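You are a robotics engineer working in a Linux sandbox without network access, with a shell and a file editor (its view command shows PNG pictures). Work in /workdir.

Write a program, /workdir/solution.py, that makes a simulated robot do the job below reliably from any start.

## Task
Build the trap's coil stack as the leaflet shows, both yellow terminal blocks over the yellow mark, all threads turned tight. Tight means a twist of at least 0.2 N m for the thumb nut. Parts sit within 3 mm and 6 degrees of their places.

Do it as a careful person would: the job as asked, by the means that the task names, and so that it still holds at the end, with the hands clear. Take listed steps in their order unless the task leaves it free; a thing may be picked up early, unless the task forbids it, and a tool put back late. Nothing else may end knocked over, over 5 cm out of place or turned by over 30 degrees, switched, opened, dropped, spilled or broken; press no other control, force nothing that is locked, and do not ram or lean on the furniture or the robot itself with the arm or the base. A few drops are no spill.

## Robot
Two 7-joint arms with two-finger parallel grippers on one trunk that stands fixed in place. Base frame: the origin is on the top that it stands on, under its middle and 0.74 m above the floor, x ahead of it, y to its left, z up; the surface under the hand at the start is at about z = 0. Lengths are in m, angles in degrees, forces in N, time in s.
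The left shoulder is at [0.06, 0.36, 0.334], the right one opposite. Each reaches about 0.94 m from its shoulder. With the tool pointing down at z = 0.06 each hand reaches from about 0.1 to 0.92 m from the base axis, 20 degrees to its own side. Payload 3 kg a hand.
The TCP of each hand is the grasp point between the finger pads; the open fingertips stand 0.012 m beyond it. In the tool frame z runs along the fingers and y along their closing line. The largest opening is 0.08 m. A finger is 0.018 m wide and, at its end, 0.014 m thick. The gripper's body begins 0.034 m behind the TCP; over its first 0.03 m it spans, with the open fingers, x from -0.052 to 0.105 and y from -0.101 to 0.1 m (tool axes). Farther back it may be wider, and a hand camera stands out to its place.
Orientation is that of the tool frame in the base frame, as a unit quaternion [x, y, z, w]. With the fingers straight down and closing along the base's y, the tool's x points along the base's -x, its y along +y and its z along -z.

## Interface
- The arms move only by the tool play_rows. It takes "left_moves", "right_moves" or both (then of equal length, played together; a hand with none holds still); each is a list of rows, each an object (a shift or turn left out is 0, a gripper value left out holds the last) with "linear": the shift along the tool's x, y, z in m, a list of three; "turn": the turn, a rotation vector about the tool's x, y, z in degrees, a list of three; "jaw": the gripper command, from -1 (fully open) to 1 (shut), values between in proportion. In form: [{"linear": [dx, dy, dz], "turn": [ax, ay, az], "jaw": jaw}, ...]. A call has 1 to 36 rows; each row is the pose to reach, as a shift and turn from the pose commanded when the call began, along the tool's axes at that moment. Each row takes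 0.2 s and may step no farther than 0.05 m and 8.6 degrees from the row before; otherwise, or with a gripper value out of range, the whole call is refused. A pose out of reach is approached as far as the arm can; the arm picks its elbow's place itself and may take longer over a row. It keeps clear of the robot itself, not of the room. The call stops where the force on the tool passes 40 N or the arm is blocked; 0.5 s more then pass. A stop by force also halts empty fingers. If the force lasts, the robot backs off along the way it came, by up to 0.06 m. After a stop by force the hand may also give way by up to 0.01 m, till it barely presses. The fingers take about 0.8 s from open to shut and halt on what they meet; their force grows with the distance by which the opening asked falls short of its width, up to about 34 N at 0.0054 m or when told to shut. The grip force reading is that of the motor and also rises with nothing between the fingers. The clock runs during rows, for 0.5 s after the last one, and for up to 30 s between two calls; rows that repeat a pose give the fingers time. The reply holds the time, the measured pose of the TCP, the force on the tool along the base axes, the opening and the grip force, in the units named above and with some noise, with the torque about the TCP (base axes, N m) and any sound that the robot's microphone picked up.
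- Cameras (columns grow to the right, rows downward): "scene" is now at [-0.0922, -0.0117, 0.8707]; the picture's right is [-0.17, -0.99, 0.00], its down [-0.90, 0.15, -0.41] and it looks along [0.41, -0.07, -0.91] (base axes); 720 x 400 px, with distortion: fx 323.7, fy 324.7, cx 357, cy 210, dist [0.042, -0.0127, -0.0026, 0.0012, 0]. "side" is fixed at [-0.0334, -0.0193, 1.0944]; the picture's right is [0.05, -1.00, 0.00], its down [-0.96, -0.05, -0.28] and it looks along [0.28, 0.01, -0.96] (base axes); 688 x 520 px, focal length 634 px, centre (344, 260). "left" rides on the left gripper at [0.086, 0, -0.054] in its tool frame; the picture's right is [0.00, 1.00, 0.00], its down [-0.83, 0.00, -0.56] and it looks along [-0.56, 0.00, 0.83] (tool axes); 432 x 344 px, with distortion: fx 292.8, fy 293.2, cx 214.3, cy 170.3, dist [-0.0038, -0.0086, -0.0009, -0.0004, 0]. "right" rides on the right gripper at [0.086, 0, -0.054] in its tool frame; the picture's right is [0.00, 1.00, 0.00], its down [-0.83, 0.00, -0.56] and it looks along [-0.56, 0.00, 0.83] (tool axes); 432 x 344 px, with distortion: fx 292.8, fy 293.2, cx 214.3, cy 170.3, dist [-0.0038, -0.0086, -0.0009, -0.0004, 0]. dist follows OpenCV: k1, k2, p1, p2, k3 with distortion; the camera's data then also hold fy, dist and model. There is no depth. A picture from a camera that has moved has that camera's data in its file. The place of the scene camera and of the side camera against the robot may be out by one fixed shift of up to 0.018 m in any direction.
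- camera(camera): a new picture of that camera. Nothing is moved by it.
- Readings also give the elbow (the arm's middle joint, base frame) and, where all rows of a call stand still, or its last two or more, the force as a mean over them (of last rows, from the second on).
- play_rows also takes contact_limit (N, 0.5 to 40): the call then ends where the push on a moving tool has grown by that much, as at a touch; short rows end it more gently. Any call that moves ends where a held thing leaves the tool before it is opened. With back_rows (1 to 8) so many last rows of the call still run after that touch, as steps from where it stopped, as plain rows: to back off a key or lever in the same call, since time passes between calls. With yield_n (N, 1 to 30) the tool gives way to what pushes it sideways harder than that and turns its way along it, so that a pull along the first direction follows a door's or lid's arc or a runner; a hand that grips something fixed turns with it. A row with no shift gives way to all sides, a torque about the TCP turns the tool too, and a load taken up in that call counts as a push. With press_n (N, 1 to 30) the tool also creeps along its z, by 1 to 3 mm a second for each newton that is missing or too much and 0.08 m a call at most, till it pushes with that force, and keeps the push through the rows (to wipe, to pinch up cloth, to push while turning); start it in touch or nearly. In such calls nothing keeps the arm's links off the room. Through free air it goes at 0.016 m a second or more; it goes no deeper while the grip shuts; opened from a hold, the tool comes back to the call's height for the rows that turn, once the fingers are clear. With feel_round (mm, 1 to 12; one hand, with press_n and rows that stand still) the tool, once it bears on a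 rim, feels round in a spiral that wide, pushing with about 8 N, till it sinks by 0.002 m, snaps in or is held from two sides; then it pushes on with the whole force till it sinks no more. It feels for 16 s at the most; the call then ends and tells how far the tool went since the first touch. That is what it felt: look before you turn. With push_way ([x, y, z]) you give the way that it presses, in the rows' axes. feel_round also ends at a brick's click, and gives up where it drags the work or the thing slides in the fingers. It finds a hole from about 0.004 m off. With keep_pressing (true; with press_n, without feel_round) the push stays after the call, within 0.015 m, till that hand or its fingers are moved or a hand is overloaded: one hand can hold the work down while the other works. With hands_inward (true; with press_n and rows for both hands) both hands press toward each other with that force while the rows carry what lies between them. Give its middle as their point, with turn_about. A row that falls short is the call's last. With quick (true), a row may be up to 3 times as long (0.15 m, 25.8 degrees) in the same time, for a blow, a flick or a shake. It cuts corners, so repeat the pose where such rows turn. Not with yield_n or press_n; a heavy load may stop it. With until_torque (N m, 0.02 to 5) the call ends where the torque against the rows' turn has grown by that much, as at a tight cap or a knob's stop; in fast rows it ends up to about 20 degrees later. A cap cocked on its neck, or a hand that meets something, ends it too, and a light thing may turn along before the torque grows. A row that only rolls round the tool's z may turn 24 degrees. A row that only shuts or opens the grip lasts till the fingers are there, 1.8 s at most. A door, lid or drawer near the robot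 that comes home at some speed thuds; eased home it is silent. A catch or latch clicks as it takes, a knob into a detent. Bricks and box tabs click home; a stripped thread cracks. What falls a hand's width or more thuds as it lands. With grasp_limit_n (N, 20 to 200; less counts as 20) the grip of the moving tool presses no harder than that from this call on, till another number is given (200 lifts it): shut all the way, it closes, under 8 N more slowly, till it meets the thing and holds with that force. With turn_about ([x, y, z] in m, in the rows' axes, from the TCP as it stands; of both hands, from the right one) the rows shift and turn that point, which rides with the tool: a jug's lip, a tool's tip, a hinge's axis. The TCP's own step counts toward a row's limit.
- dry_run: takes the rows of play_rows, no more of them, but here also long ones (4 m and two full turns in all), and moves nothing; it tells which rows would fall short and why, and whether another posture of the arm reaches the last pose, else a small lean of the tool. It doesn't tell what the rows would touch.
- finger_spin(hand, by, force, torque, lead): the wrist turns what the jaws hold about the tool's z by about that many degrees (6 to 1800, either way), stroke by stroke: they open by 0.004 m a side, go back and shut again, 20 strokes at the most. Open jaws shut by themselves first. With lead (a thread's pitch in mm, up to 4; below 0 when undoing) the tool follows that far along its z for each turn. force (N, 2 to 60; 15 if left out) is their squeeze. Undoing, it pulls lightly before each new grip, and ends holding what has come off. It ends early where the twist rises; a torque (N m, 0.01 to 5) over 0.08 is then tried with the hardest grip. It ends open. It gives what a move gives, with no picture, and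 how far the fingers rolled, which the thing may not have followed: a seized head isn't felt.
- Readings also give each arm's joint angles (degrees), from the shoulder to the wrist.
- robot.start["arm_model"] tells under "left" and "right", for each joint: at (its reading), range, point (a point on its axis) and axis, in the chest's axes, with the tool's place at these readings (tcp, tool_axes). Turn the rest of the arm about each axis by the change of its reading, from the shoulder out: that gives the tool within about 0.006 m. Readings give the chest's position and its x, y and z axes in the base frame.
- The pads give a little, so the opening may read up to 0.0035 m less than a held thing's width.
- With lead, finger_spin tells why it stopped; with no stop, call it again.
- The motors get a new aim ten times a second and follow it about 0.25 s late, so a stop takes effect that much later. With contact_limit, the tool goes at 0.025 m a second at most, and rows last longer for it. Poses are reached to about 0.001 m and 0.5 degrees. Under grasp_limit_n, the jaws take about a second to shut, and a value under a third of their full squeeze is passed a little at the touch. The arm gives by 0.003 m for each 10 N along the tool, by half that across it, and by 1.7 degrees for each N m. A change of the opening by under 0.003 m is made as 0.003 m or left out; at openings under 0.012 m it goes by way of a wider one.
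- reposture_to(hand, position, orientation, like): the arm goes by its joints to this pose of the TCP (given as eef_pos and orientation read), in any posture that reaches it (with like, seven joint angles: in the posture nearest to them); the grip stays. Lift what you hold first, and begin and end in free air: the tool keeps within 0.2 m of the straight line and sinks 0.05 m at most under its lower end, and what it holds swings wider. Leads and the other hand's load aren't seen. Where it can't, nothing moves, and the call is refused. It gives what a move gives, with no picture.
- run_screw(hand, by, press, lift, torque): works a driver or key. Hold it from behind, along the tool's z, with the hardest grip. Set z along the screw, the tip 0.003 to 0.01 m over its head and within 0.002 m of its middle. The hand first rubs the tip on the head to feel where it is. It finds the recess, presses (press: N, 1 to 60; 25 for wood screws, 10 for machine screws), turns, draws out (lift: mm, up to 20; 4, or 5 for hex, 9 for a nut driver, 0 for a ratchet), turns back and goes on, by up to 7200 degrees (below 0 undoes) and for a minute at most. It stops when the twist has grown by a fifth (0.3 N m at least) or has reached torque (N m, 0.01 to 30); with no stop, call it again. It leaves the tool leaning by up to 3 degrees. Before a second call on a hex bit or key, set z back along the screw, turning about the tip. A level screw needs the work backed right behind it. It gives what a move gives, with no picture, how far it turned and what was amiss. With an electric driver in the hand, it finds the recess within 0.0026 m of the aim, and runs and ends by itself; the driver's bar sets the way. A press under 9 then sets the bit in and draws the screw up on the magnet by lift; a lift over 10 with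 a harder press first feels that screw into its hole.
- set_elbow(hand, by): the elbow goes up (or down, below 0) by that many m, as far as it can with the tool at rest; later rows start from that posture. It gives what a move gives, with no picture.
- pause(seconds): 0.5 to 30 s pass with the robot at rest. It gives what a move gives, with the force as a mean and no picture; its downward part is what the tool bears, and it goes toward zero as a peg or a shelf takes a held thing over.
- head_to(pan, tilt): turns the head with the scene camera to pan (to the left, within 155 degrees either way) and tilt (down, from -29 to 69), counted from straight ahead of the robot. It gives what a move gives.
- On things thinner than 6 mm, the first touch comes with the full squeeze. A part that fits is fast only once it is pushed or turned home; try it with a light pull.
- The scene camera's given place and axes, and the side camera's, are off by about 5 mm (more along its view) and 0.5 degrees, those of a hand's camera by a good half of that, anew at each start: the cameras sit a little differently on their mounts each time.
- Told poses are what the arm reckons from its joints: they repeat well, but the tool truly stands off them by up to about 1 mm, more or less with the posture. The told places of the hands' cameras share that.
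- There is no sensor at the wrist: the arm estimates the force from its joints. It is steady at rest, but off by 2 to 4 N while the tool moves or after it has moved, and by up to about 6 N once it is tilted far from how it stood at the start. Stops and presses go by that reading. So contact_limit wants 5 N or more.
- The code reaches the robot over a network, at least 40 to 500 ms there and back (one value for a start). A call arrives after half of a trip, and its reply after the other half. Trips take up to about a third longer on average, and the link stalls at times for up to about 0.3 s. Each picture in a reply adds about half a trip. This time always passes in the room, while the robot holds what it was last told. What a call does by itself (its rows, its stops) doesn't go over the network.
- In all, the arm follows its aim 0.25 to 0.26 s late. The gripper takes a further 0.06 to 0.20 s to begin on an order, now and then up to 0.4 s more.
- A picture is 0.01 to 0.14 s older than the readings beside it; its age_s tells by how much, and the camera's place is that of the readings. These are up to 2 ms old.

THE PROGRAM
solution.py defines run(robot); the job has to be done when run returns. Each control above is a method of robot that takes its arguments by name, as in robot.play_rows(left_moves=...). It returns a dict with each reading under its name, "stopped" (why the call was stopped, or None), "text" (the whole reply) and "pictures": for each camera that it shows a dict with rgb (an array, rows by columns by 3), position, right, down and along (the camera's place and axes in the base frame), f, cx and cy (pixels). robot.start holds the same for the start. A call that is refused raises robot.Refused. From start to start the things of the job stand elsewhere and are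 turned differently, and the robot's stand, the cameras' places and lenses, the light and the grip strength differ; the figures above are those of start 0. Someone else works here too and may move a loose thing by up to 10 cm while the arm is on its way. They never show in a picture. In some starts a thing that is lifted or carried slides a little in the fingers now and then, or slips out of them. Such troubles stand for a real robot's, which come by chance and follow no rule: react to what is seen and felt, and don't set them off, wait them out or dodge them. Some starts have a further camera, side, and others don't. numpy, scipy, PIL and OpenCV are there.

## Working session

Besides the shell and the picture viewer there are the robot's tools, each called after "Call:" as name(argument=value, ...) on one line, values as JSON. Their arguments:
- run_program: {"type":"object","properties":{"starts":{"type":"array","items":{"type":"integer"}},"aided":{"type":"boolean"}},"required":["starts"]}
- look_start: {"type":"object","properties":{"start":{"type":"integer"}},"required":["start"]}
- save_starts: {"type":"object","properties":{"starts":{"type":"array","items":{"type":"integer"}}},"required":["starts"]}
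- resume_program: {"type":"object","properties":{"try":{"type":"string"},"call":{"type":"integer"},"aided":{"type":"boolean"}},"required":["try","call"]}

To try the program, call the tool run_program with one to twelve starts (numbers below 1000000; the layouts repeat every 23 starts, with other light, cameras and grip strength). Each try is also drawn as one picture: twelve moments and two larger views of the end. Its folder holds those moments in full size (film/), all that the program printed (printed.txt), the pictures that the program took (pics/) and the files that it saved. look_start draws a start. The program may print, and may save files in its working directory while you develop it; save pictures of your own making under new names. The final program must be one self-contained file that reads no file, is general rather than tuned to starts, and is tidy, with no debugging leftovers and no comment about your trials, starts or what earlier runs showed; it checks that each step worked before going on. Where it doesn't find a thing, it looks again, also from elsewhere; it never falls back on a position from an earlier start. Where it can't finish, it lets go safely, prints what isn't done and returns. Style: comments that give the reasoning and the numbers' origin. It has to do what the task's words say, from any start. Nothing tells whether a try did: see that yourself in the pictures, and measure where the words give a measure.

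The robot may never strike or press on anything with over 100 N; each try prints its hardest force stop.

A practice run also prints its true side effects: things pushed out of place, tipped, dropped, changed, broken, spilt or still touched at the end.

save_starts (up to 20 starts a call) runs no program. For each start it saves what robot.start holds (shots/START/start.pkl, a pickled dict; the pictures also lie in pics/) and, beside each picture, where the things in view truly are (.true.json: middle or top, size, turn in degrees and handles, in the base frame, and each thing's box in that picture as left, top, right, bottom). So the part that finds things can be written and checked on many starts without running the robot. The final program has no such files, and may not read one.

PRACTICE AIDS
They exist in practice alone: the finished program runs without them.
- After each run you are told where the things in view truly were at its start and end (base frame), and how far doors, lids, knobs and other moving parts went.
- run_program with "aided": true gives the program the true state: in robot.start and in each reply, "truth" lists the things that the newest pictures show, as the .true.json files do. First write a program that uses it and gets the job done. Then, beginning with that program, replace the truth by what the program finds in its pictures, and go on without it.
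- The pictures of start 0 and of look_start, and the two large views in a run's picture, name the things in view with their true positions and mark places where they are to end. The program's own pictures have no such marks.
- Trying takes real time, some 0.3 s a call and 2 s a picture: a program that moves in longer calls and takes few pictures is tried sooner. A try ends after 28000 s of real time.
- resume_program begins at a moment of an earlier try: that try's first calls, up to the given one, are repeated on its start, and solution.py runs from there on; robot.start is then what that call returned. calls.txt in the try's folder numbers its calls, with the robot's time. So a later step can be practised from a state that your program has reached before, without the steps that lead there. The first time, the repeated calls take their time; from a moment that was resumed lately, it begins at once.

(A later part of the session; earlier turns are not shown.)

View /workdir/pics/m0.png

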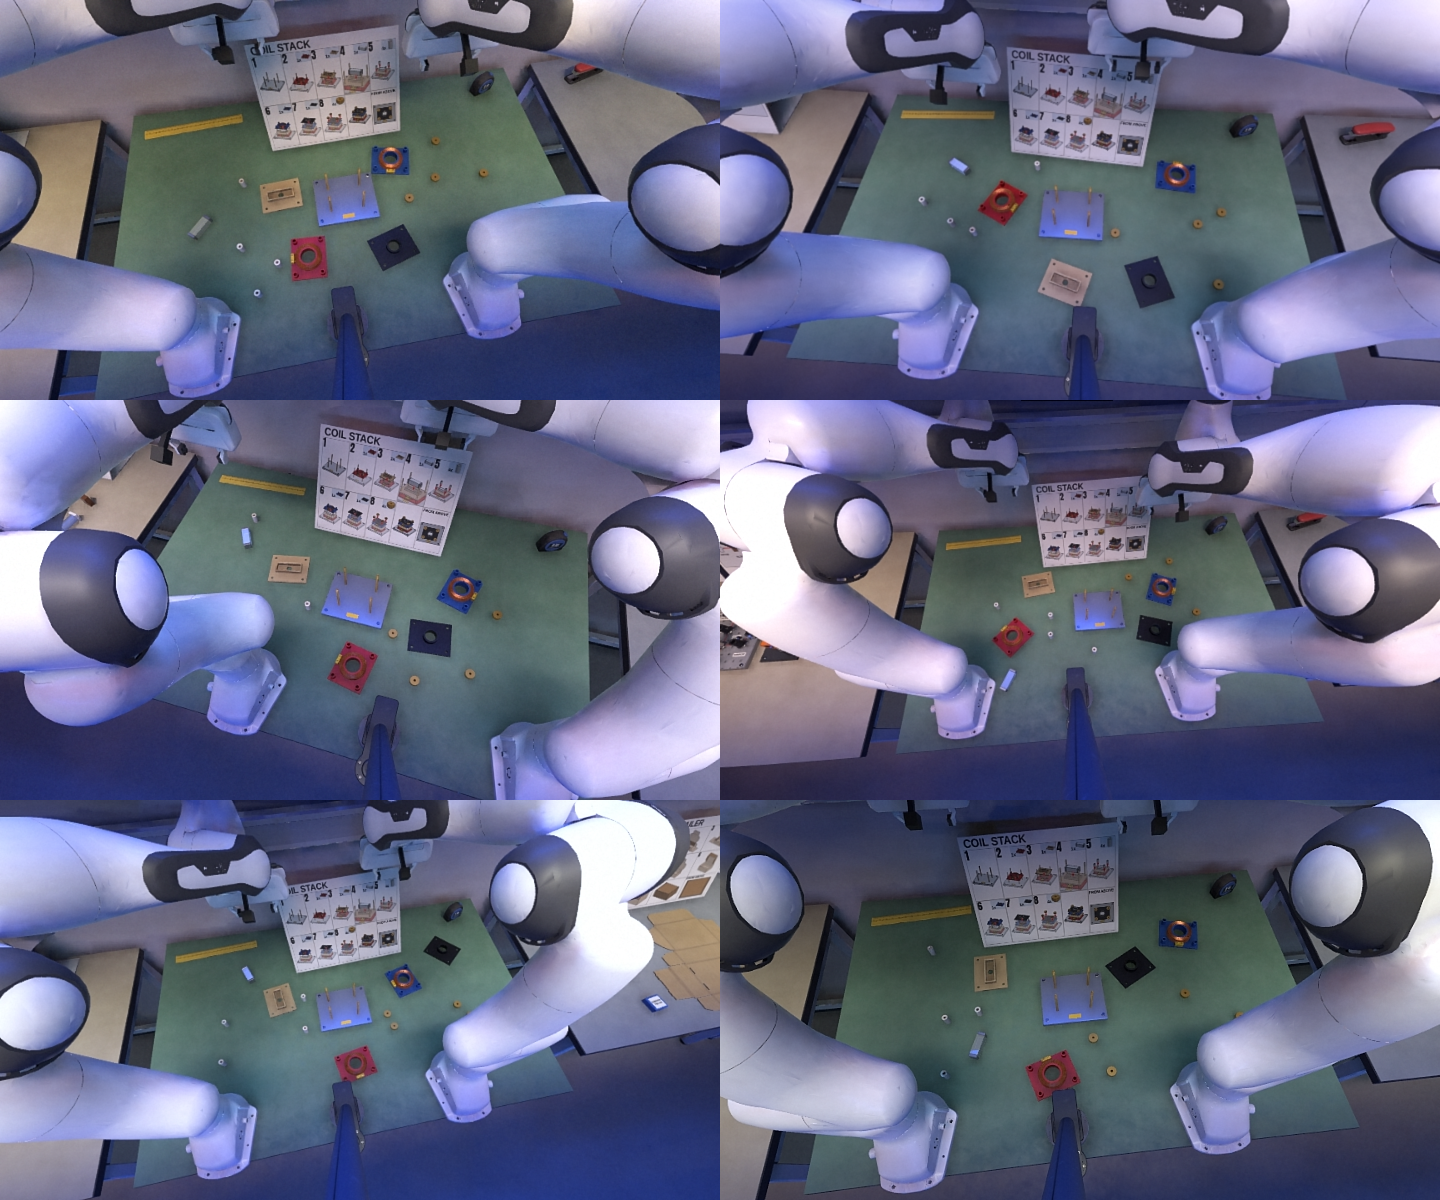

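View /workdir/pics/m12.png

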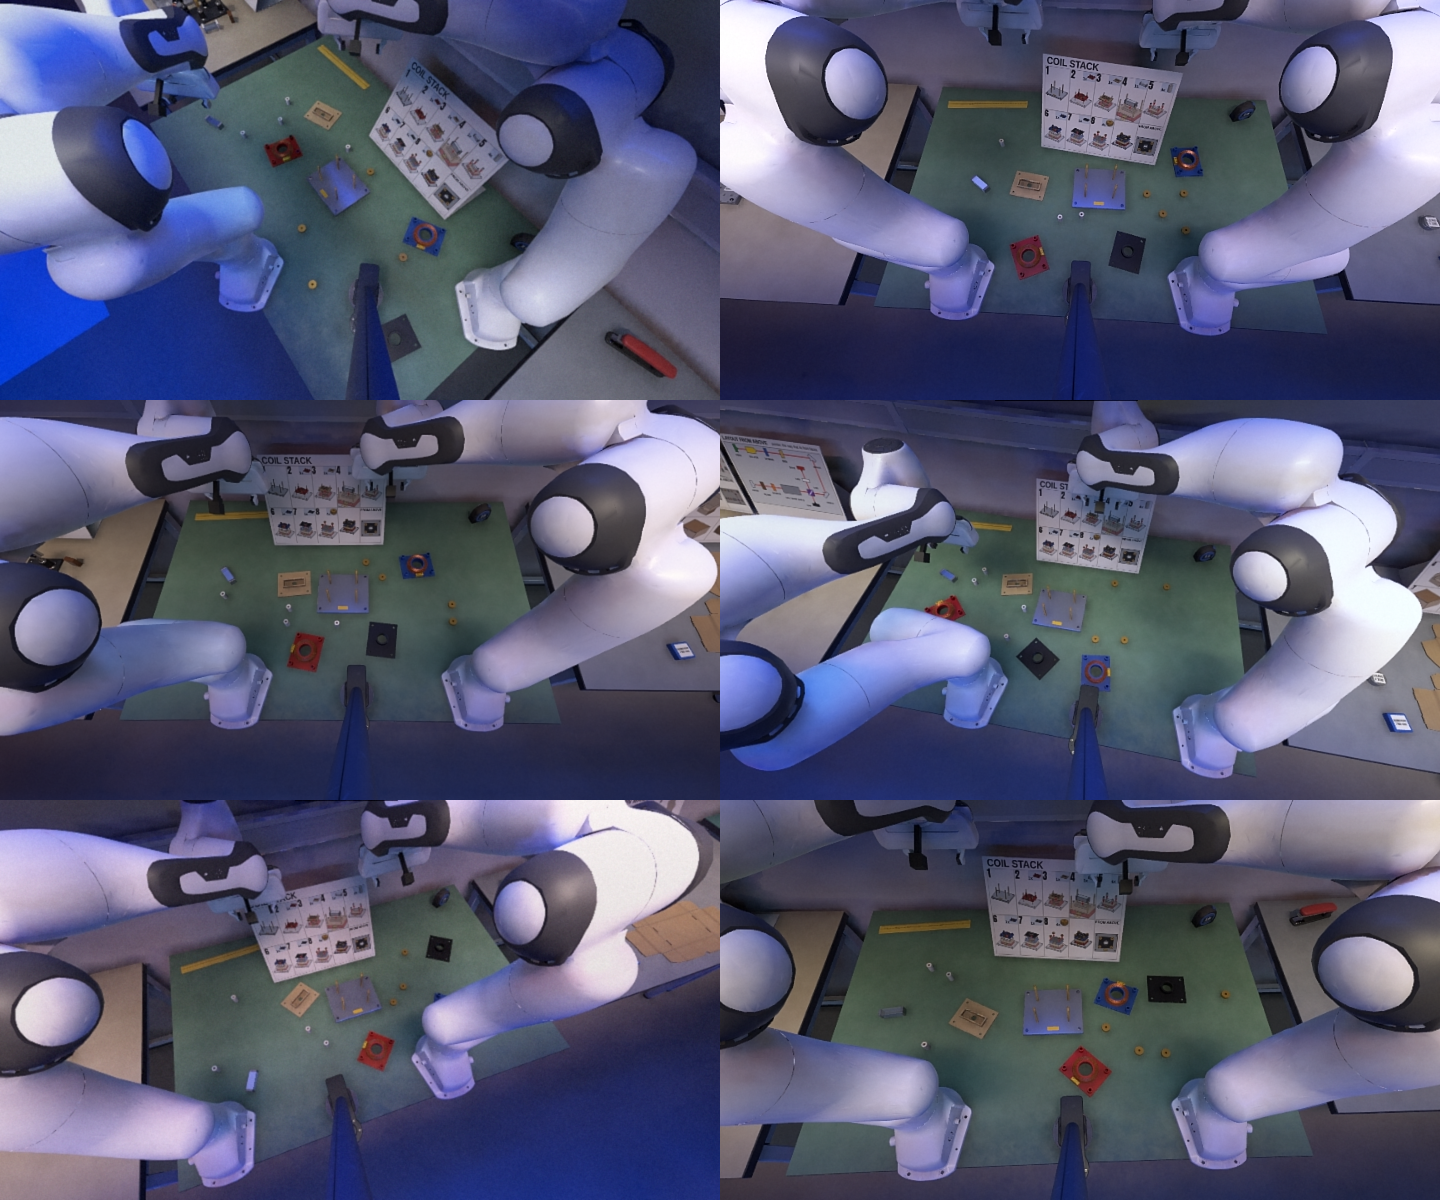

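View /workdir/pics/m6.png

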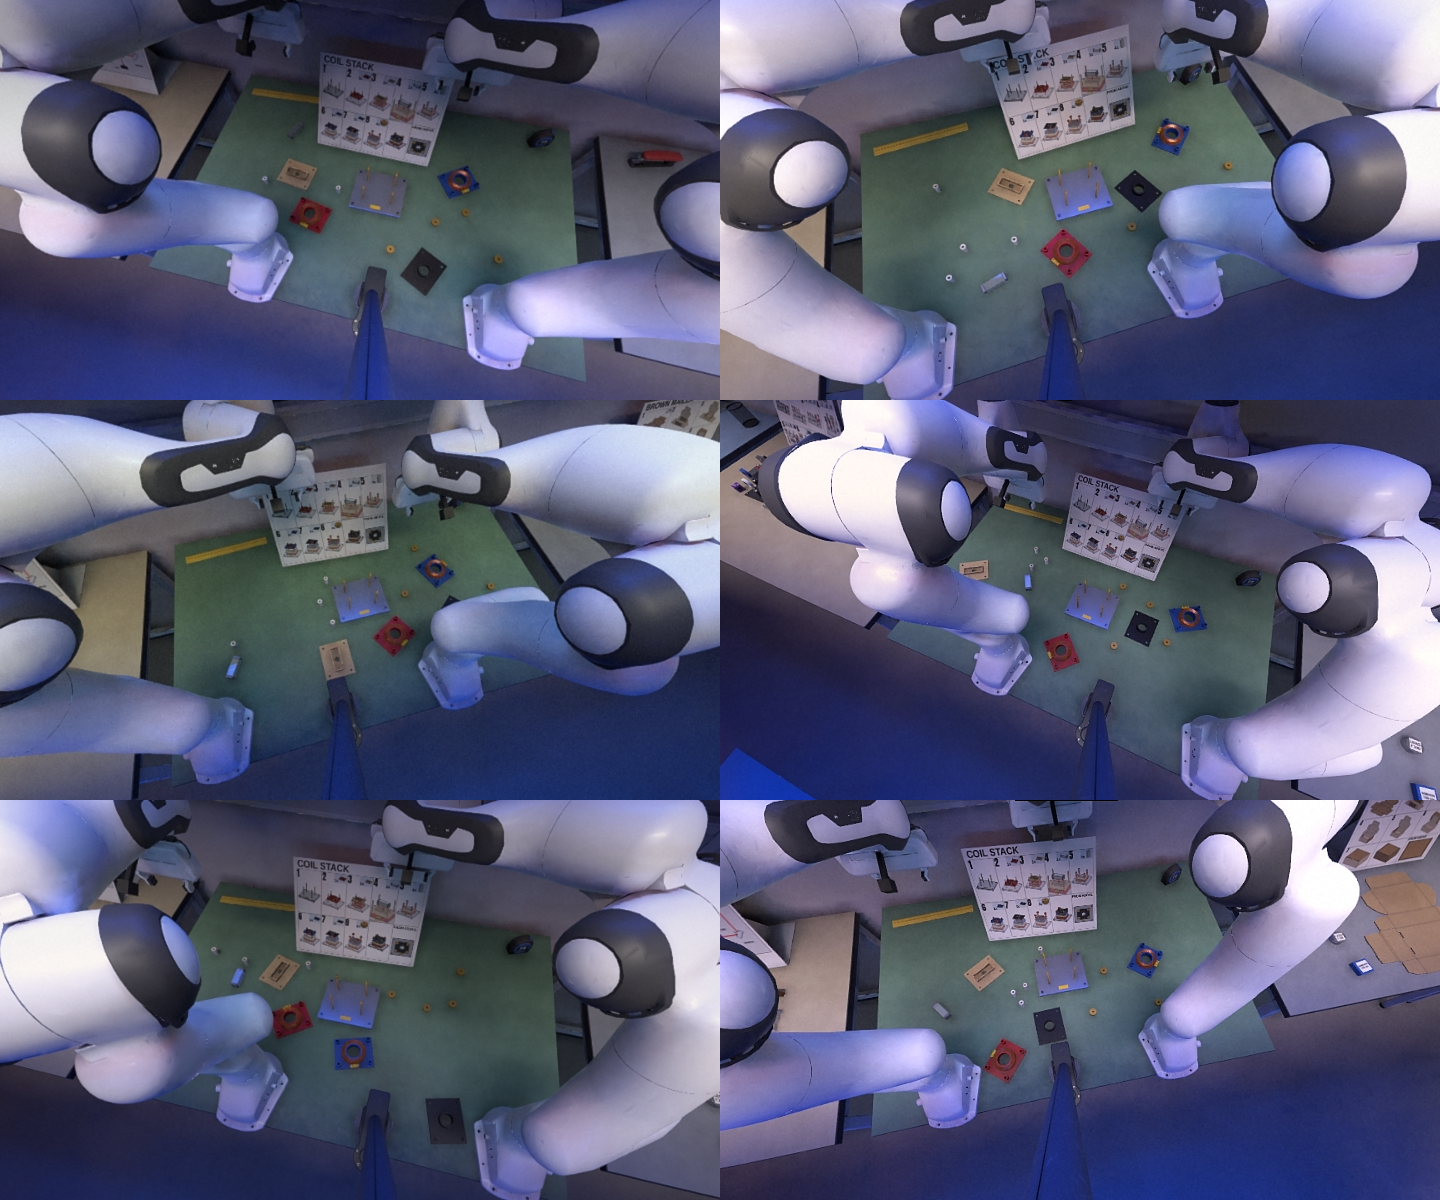

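View /workdir/pics/m18.png

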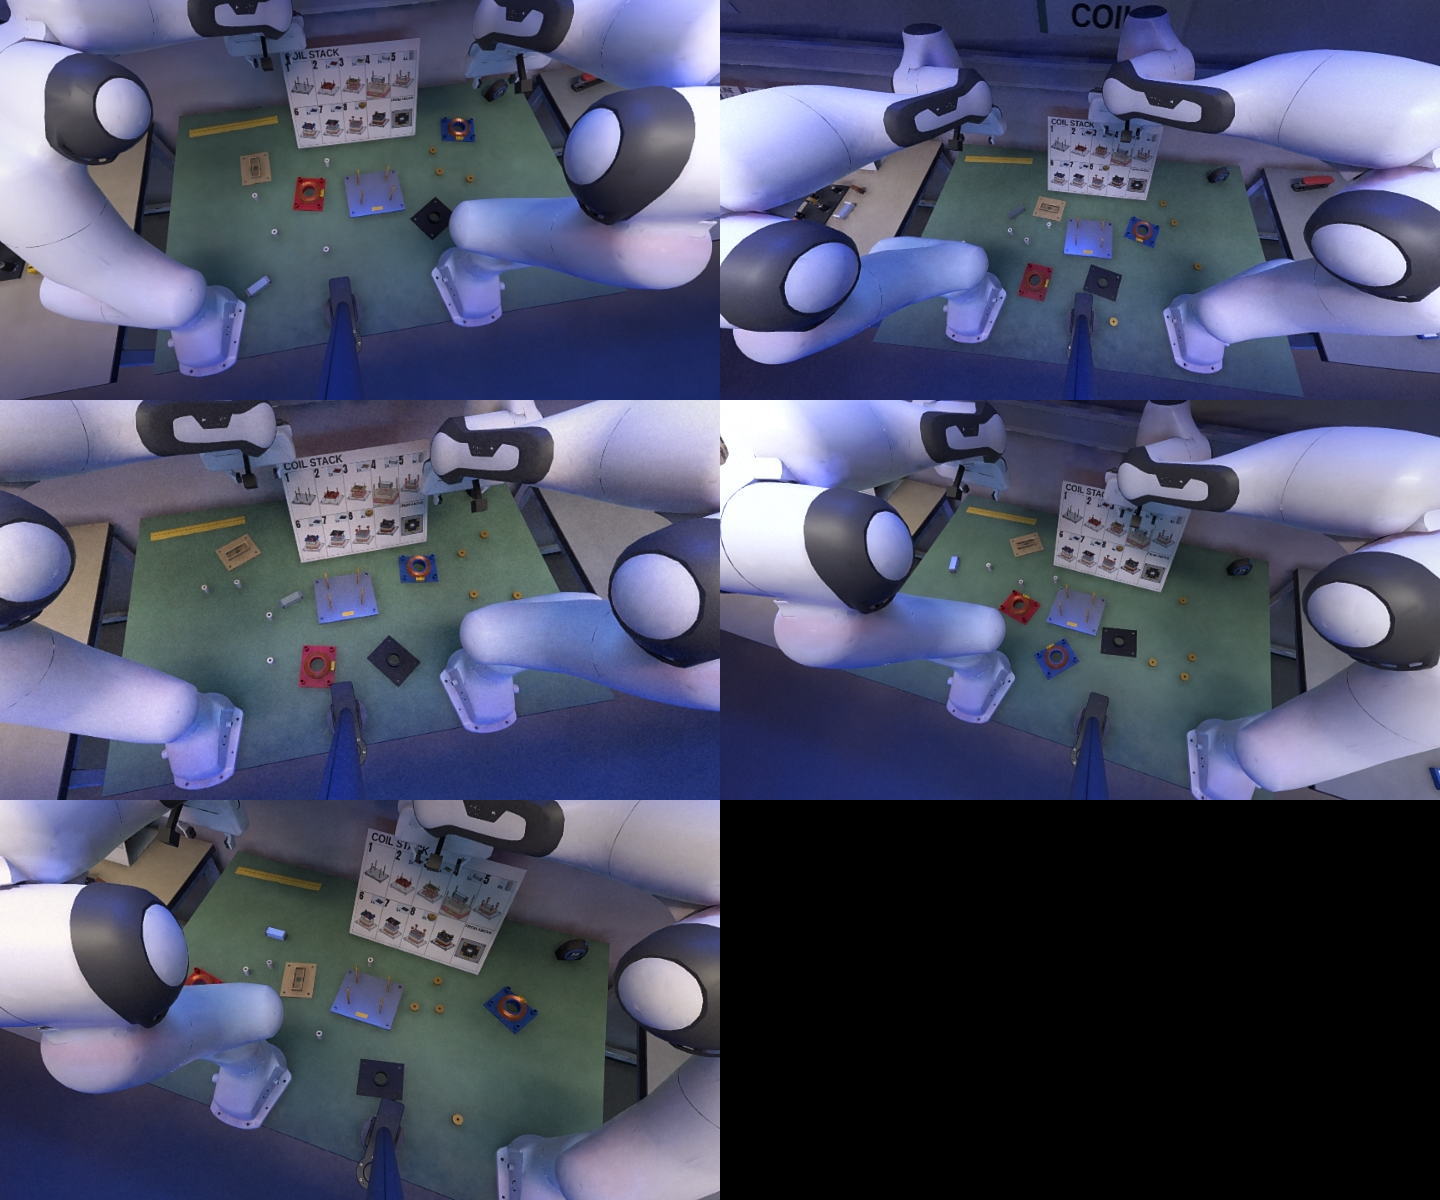

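Call:
save_starts(starts=[23,35,58,24,47,1000,1001,1002])

```text
shots/23: start.pkl, pics/000_scene.true.json, pics/000_right.true.json, pics/000_left.true.json, pics/000_side.true.json
shots/35: start.pkl, pics/000_scene.true.json, pics/000_right.true.json, pics/000_left.true.json, pics/000_side.true.json
shots/58: start.pkl, pics/000_scene.true.json, pics/000_right.true.json, pics/000_left.true.json, pics/000_side.true.json
shots/24: start.pkl, pics/000_scene.true.json, pics/000_right.true.json, pics/000_left.true.json, pics/000_side.true.json
shots/47: start.pkl, pics/000_scene.true.json, pics/000_right.true.json, pics/000_left.true.json, pics/000_side.true.json
shots/1000: start.pkl, pics/000_scene.true.json, pics/000_right.true.json, pics/000_left.true.json, pics/000_side.true.json
shots/1001: start.pkl, pics/000_scene.true.json, pics/000_right.true.json, pics/000_left.true.json, pics/000_side.true.json
shots/1002: start.pkl, pics/000_scene.true.json, pics/000_right.true.json, pics/000_left.true.json, pics/000_side.true.json
```

```bash
cd /workdir; python3 -c "
import pickle,json,glob
import numpy as np
from PIL import Image
ims=[]
for s in [23,35,58,24,47,1000,1001,1002]:
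    d=pickle.load(open(f'shots/{s}/start.pkl','rb'))
    print(s,s%23,list(d['pictures']),d['left_eef_pos'],d['right_eef_pos'],d['head pan, tilt'],d['pictures']['scene']['f'],d['pictures']['left']['f'],d['pictures']['left']['cx'],d['pictures']['side']['position'],d['pictures']['side']['f'])
    t=json.load(open(f'shots/{s}/pics/000_scene.true.json'))
    for th in t['things'][:5]: print('    ',th['name'],th['centre'],th['size'],th['yaw'],th['tilt'])
    ims.append(d['pictures']['scene']['rgb'])
W=Image.new('RGB',(1440,1600))
for i,im in enumerate(ims): W.paste(Image.fromarray(im),((i%2)*720,(i//2)*400))
W.save(f'pics/m.png')
names=set()
for f in glob.glob('shots/*/pics/*.true.json'):
    for th in json.load(open(f))['things']: names.add((th['name'],tuple(th['size'])))
print(names)
"
```

```text
23 0 ['scene', 'right', 'left', 'side'] [0.5991, 0.1574, 0.3544] [0.5104, -0.3729, 0.3593] [-1.2, 65.7] 275.0 292.8 214.3 [ 0.0641 -0.086   1.1111] 648.9
     red coil [0.19, 0.079, 0.011] [0.118, 0.096, 0.022] 177.0 0
     blue coil [0.46, -0.211, 0.011] [0.118, 0.096, 0.022] -102.0 0
     cell cradle [0.396, 0.139, 0.008] [0.118, 0.096, 0.016] -87.0 0
     glass cell [0.329, 0.37, 0.011] [0.07, 0.022, 0.022] 140.0 0
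     clamp plate [0.18, -0.159, 0.01] [0.118, 0.096, 0.019] -74.0 0
35 12 ['scene', 'right', 'left', 'side'] [0.4495, 0.499, 0.3348] [0.4829, 0.0479, 0.3788] [4.8, 70.8] 294.4 292.8 214.3 [0.5017 0.319  1.2195] 526.7
     red coil [0.468, 0.365, 0.011] [0.118, 0.096, 0.022] -57.0 0
     blue coil [0.21, -0.167, 0.011] [0.118, 0.096, 0.022] -106.0 0
     cell cradle [0.652, 0.249, 0.008] [0.118, 0.096, 0.016] 65.0 0
     glass cell [0.55, 0.649, 0.011] [0.07, 0.022, 0.022] 65.0 0
     clamp plate [-0.107, -0.097, 0.01] [0.118, 0.096, 0.019] 121.0 0
58 12 ['scene', 'right', 'left', 'side'] [0.4556, 0.5253, 0.3006] [0.599, 0.0213, 0.3558] [8.5, 70.1] 327.4 292.8 214.3 [0.6282 0.4256 1.553 ] 714.3
     red coil [0.468, 0.365, 0.011] [0.118, 0.096, 0.022] -57.0 0
     blue coil [0.21, -0.167, 0.011] [0.118, 0.096, 0.022] -106.0 0
     cell cradle [0.652, 0.249, 0.008] [0.118, 0.096, 0.016] 65.0 0
     glass cell [0.55, 0.649, 0.011] [0.07, 0.022, 0.022] 65.0 0
     clamp plate [-0.107, -0.097, 0.01] [0.118, 0.096, 0.019] 121.0 0
24 1 ['scene', 'right', 'left', 'side'] [0.5289, 0.4141, 0.2875] [0.6663, -0.1451, 0.3141] [5.8, 61.4] 275.5 292.8 214.3 [0.0603 0.1859 1.0671] 589.1
     red coil [0.378, 0.259, 0.011] [0.118, 0.096, 0.022] -27.0 0
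     blue coil [0.502, -0.258, 0.011] [0.118, 0.096, 0.022] 85.0 0
     cell cradle [0.151, 0.054, 0.008] [0.118, 0.096, 0.016] -107.0 0
     glass cell [0.49, 0.412, 0.011] [0.07, 0.022, 0.022] -120.0 0
     clamp plate [0.17, -0.167, 0.01] [0.118, 0.096, 0.019] 20.0 0
47 1 ['scene', 'right', 'left', 'side'] [0.4309, 0.3463, 0.3861] [0.5554, -0.0717, 0.2997] [-2.1, 63.3] 317.7 292.8 214.3 [0.0545 0.057  1.102 ] 676.5
     red coil [0.378, 0.259, 0.011] [0.118, 0.096, 0.022] -27.0 0
     blue coil [0.502, -0.258, 0.011] [0.118, 0.096, 0.022] 85.0 0
     cell cradle [0.151, 0.054, 0.008] [0.118, 0.096, 0.016] -107.0 0
     glass cell [0.49, 0.412, 0.011] [0.07, 0.022, 0.022] -120.0 0
     clamp plate [0.171, -0.167, 0.01] [0.118, 0.096, 0.019] 20.0 0
1000 11 ['scene', 'right', 'left', 'side'] [0.5098, 0.374, 0.2948] [0.6832, -0.1378, 0.369] [-12.8, 67.0] 246.7 292.8 214.3 [-0.0395 -0.1609  1.1019] 637.6
     red coil [0.075, 0.186, 0.011] [0.118, 0.096, 0.022] 141.0 0
     blue coil [0.342, -0.374, 0.011] [0.118, 0.096, 0.022] -41.0 0
     cell cradle [0.409, 0.226, 0.008] [0.118, 0.096, 0.016] -57.0 0
     glass cell [0.287, 0.38, 0.011] [0.07, 0.022, 0.022] -144.0 0
     clamp plate [0.162, 0.023, 0.01] [0.118, 0.096, 0.019] 2.0 0
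1001 12 ['scene', 'right', 'left', 'side'] [0.3688, 0.5471, 0.3276] [0.5149, 0.0769, 0.2973] [16.1, 68.9] 247.8 292.8 214.3 [0.4736 0.2795 1.2286] 552.1
     red coil [0.468, 0.365, 0.011] [0.118, 0.096, 0.022] -57.0 0
     blue coil [0.21, -0.167, 0.011] [0.118, 0.096, 0.022] -106.0 0
     cell cradle [0.652, 0.249, 0.008] [0.118, 0.096, 0.016] 65.0 0
     glass cell [0.55, 0.649, 0.011] [0.07, 0.022, 0.022] 65.0 0
     clamp plate [-0.107, -0.097, 0.01] [0.118, 0.096, 0.019] 121.0 0
1002 13 ['scene', 'right', 'left', 'side'] [0.6339, 0.1765, 0.3896] [0.6097, -0.2377, 0.3783] [3.1, 67.4] 301.6 292.8 214.3 [-0.0216 -0.1224  1.1574] 702.3
     red coil [0.099, 0.164, 0.011] [0.118, 0.096, 0.022] 24.0 0
     blue coil [0.477, -0.362, 0.011] [0.118, 0.096, 0.022] -175.0 0
     cell cradle [0.35, 0.193, 0.008] [0.118, 0.096, 0.016] -99.0 0
     glass cell [0.343, 0.362, 0.011] [0.07, 0.022, 0.022] 53.0 0
     clamp plate [0.133, -0.146, 0.01] [0.118, 0.096, 0.019] 166.0 0
{('glass cell', (0.07, 0.022, 0.022)), ('spacer sleeve', (0.016, 0.016, 0.028)), ('thumb nut', (0.026, 0.026, 0.015)), ('red coil', (0.118, 0.096, 0.022)), ('clamp plate', (0.118, 0.096, 0.019)), ('blue coil', (0.118, 0.096, 0.022)), ('leaflet', (0.42, 0.193, 0.265)), ('tape measure', (0.072, 0.032, 0.067)), ('ruler', (0.312, 0.034, 0.003)), ('cell cradle', (0.118, 0.096, 0.016))}
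```

```bash
mkdir -p /workdir/dev; cd /workdir; cat > dev/base0.py <<'EOF'
import math, time, pickle, os
import numpy as np, cv2
from scipy.spatial.transform import Rotation as Rot

def down(yaw):
    # tool pointing down; yaw = heading of the tool's -x (the way the camera looks)
    return Rot.from_euler('z', yaw, degrees=True).as_matrix() @ np.diag([-1., 1., -1.])

class Bot:
    def __init__(s, robot):
        s.r = robot; s.last = robot.start; s.n = 0
    def pose(s, h):
        return np.array(s.last[h+'_eef_pos']), Rot.from_quat(s.last[h+'_orientation']).as_matrix()
    def call(s, name, **kw):
        t=time.time()
        r = getattr(s.r, name)(**kw)
        if 'left_eef_pos' in r: s.last = r
        s.rt=time.time()-t
        return r
    def rows(s, h, p, R, jaw=None, step=0.045, astep=8.0, hold=0):
        p0, R0 = s.pose(h)
        d = R0.T @ (np.asarray(p) - p0); rv = Rot.from_matrix(R0.T @ R).as_rotvec(degrees=True)
        n = max(1, math.ceil(np.linalg.norm(d)/step), math.ceil(np.linalg.norm(rv)/astep))
        out = [dict(linear=(d*k/n).tolist(), turn=(rv*k/n).tolist()) for k in range(1, n+1)]
        out += [dict(out[-1]) for _ in range(hold)]
        if jaw is not None:
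            for o in out: o['jaw'] = jaw
        return out
    def move(s, h, p, R, jaw=None, step=0.045, astep=8.0, hold=0, **kw):
        while True:
            rows = s.rows(h, p, R, jaw, step, astep, hold)
            r = s.call('play_rows', **{h+'_moves': rows[:36]}, **kw)
            if len(rows) <= 36 or r['stopped']: break
        pp, RR = s.pose(h)
        print(f"move {h} t={r['time_s']} rt={s.rt:.1f} err={np.round((pp-p)*1000,1)} ang={np.round(Rot.from_matrix(RR@R.T).as_rotvec(degrees=True),2)} F={r[h+'_contact_force']} gap={r[h+'_finger_gap']} gf={r[h+'_finger_force']} q={r[h+'_joint angles']} stop={r['stopped']} pics={list(r.get('pictures',{}))}")
        return r
    def snap(s, cam, tag):
        r = s.call('camera', camera=cam)
        pic = r['pictures'][cam]
        s.n += 1
        pickle.dump(dict(pic=pic, reply={k:v for k,v in s.last.items() if k!='pictures'}), open(f'v{s.n:03d}_{tag}.pkl','wb'))
        cv2.imwrite(f'v{s.n:03d}_{tag}.png', pic['rgb'][:,:,::-1])
        return pic
CAM = np.array([0.086,0,-0.054]); LOOK=np.array([-0.5621,0,0.827])
def look_pose(target, dist, yaw, pitch):
    # pitch: degrees that the view axis is off vertical (34.2 with tool down)
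    R = down(yaw) @ Rot.from_euler('y', 34.2-pitch, degrees=True).as_matrix()
    c = np.asarray(target) - R@LOOK*dist
    return c - R@CAM, R
EOF
cat > dev/e1.py <<'EOF'
def run(robot):
    b = Bot(robot)
    print(os.getcwd(), os.listdir('.'), [m for m in dir(robot) if not m.startswith('_')])
    print(robot.start.get('truth'))
    p,R = look_pose([0.6,0,0.1],0.2,0,60); print(p,R,R@LOOK)
    r=b.move('left',[0.4,0.35,0.38],down(0))
    print(r['text']); print(r.keys())
    b.move('right',[0.38,-0.3,0.36],down(0))
    c=np.array([0.661-0.02,-0.055,0.133])
    u=np.array([0.5,0,0.866])
    p,R = look_pose(c,0.36,0,58); b.move('right',p,R); b.snap('right','leaf')
    for v in (0.05,-0.075):
        for y in (-0.14,0,0.14):
            p,R = look_pose(c+u*v+[0,y,0],0.17,0,50); b.move('right',p,R); b.snap('right','leaf')
    p,R = look_pose(c,0.36,0,58); b.move('right',p,R)
    for name,t in (('base',[0.33,-0.05,0.04]),('blue',[0.46,-0.211,0.01]),('clamp',[0.18,-0.159,0.01]),('nut',[0.318,-0.237,0.01])):
        for pitch in (34.2,5):
            p,R = look_pose(t,0.24 if name=='base' else 0.17,0 if name!='clamp' else 90,pitch)
            p0,_=b.pose('right')
            b.move('right',[p0[0],p0[1],0.25],b.pose('right')[1]); b.move('right',[p[0],p[1],0.25],R);b.move('right',p,R); b.snap('right',name)
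    p0,_=b.pose('right'); b.move('right',[p0[0],p0[1],0.3],b.pose('right')[1]); b.move('right',[0.4,-0.45,0.35],down(0))
    for name,t,yaw in (('red',[0.19,0.079,0.01],-90),('cradle',[0.396,0.139,0.01],-45),('cell',[0.329,0.37,0.01],0),('sleeve',[0.452,0.248,0.01],0)):
        for pitch in (34.2,5):
            p,R = look_pose(t,0.17,yaw,pitch)
            p0,_=b.pose('left')
            b.move('left',[p0[0],p0[1],0.25],b.pose('left')[1]); b.move('left',[p[0],p[1],0.25],R);b.move('left',p,R); b.snap('left',name)
EOF
python3 - <<'EOF'
exec(open('/workdir/dev/base0.py').read())
for pitch in (5,34.2,60):
    p,R=look_pose([0.6,0,0.1],0.2,0,pitch); print(p,R@LOOK,R[:,2])
EOF
cat dev/base0.py dev/e1.py > solution.py
```

```text
[0.63128496 0.         0.21013277] [ 0.08720956  0.         -0.99613247] [-0.48785966  0.         -0.87292208]
[0.57358 0.      0.2114 ] [ 0.5621  0.     -0.827 ] [ 0.  0. -1.]
[0.52772883 0.         0.18879671] [ 0.8660053   0.         -0.49992022] [ 0.4352311   0.         -0.90031877]
```

Call:
run_program(starts=[0], aided=true)

```text
start 0: the program ran to its end; ended at 112 s after 83 calls; force stops 0; side effects: none; picture: runs/004_start0/film.png
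truly, at the start (base frame, m): red coil middle [0.19, 0.079, 0.011], turned 177.0 degrees; blue coil middle [0.46, -0.211, 0.011], turned -102.0 degrees; cell cradle middle [0.396, 0.139, 0.008], turned -87.0 degrees; glass cell middle [0.329, 0.37, 0.011], turned 140.0 degrees; clamp plate middle [0.18, -0.159, 0.01], turned -74.0 degrees; spacer sleeve middle [0.113, 0.217, 0.014], turned 60.0 degrees; spacer sleeve middle [0.184, 0.161, 0.014], turned -23.0 degrees; spacer sleeve middle [0.452, 0.248, 0.014], turned -130.0 degrees; spacer sleeve middle [0.247, 0.258, 0.014], turned -50.0 degrees; thumb nut middle [0.361, -0.48, 0.008], turned -22.0 degrees; thumb nut middle [0.318, -0.237, 0.008], turned 8.0 degrees; thumb nut middle [0.503, -0.369, 0.008], turned -6.0 degrees; thumb nut middle [0.372, -0.331, 0.008], turned 15.0 degrees; leaflet middle [0.661, -0.055, 0.133], turned -89.0 degrees
truly, at the end (base frame, m): red coil middle [0.19, 0.079, 0.011], turned 177.0 degrees; blue coil middle [0.46, -0.211, 0.011], turned -102.0 degrees; cell cradle middle [0.396, 0.139, 0.008], turned -87.0 degrees; glass cell middle [0.329, 0.37, 0.011], turned 140.0 degrees; clamp plate middle [0.18, -0.159, 0.01], turned -74.0 degrees; spacer sleeve middle [0.113, 0.217, 0.014], turned 60.0 degrees; spacer sleeve middle [0.184, 0.161, 0.014], turned -23.0 degrees; spacer sleeve middle [0.452, 0.248, 0.014], turned -130.0 degrees; spacer sleeve middle [0.247, 0.258, 0.014], turned -50.0 degrees; thumb nut middle [0.361, -0.48, 0.008], turned -22.0 degrees; thumb nut middle [0.318, -0.237, 0.008], turned 8.0 degrees; thumb nut middle [0.503, -0.369, 0.008], turned -6.0 degrees; thumb nut middle [0.372, -0.331, 0.008], turned 15.0 degrees; ruler middle [0.7, 0.4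, 0.002], turned -86.0 degrees; leaflet middle [0.661, -0.055, 0.133], turned -89.0 degrees
.5, -1.0] gap=0.0799 gf=0.2 q=[31.8, -20.3, 1.3, 153.6, 0.6, 46.5, -12.3] stop=None pics=[]
move left t=87.9 rt=1.1 err=[ 0.5  0.1 -0.2] ang=[0.35 0.23 0.23] F=[-1.4, -0.8, 0.3] gap=0.0799 gf=0.2 q=[31.9, 4.3, 4.3, 123.5, -4.6, 81.6, -6.7] stop=None pics=[]
move left t=89.5 rt=1.2 err=[ 0.3 -1.7  0.3] ang=[-0.1   0.09 -0.3 ] F=[-0.4, -1.0, 1.6] gap=0.0799 gf=0.0 q=[31.6, 21.0, 4.4, 127.9, -6.9, 60.2, -4.3] stop=None pics=[]
move left t=91.4 rt=0.9 err=[-1.5  0.6  0.1] ang=[-0.27 -0.28 -0.07] F=[-0.7, -1.2, -0.9] gap=0.0799 gf=0.0 q=[30.7, 3.6, 5.7, 124.3, -4.6, 80.6, -7.0] stop=None pics=[]
move left t=94.4 rt=1.6 err=[0.2 0.  0.5] ang=[0.23 0.   0.  ] F=[0.8, -3.4, 0.3] gap=0.0799 gf=0.1 q=[11.4, -52.9, -16.2, 173.8, -15.4, 58.9, 9.5] stop=None pics=[]
move left t=96.7 rt=1.3 err=[ 0.1 -0.3 96.3] ang=[-0.11 -0.11  0.11] F=[-0.6, -2.3, -0.9] gap=0.0799 gf=0.1 q=[45.7, -69.1, -63.4, 173.9, -61.4, 71.8, 40.0] stop=None pics=[]
move left t=98.2 rt=0.8 err=[-0.5  0.5 -0.4] ang=[0. 0. 0.] F=[-0.2, -3.0, -2.8] gap=0.0799 gf=0.1 q=[46.8, -75.0, -52.8, 170.0, -51.1, 81.0, 38.9] stop=None pics=[]
move left t=100.0 rt=1.1 err=[-0.1 -0.4  0.4] ang=[0.06 0.23 0.22] F=[0.4, -1.9, -0.5] gap=0.0799 gf=0.1 q=[72.1, -51.0, -68.9, 145.5, -33.5, 92.7, 34.9] stop=None pics=[]
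move left t=101.5 rt=1.0 err=[ 0.3  0.2 -0.4] ang=[ 0.05  0.35 -0.25] F=[-0.5, -1.6, 1.8] gap=0.0799 gf=0.1 q=[90.7, -46.7, -101.0, 149.2, -49.0, 70.9, 36.5] stop=None pics=[]
move left t=103.5 rt=1.5 err=[-1.1 -0.7  0.2] ang=[-0.11 -0.47  0.03] F=[0.7, -2.6, -0.9] gap=0.0799 gf=0.1 q=[71.5, -50.4, -68.3, 145.9, -33.3, 92.2, 34.1] stop=None pics=[]
move left t=105.1 rt=1.0 err=[0.3 0.4 0.1] ang=[0.23 0.34 0.23] F=[-1.3, -1.3, -0.4] gap=0.0799 gf=0.1 q=[82.7, -43.5, -65.2, 148.8, -45.0, 62.3, 50.6] stop=None pics=[]
move left t=106.7 rt=0.9 err=[0.7 0.1 0.1] ang=[-0.11 -0.11 -0.23] F=[-0.4, -2.5, 0.9] gap=0.0799 gf=0.0 q=[111.0, -31.3, -105.3, 151.4, -60.2, 35.2, 57.9] stop=None pics=[]
move left t=108.7 rt=1.1 err=[-0.4 -0.4 -0.2] ang=[-0.   -0.34 -0.11] F=[0.5, -1.1, -2.8] gap=0.0799 gf=0.1 q=[81.5, -42.8, -64.4, 149.5, -44.6, 60.8, 49.8] stop=None pics=[]
move left t=110.3 rt=1.5 err=[-0.1 -0.5 -0.4] ang=[-0.05  0.35  0.25] F=[-1.2, -1.7, -0.4] gap=0.0799 gf=0.0 q=[113.4, -36.2, -93.5, 122.0, -22.4, 85.9, 36.1] stop=None pics=[]
move left t=111.9 rt=0.9 err=[ 0.6  1.2 -0. ] ang=[-0.03  0.23 -0.11] F=[1.0, -1.4, 0.8] gap=0.0799 gf=0.0 q=[128.8, -47.1, -115.8, 125.0, -36.0, 70.2, 39.5] stop=None pics=[]
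```

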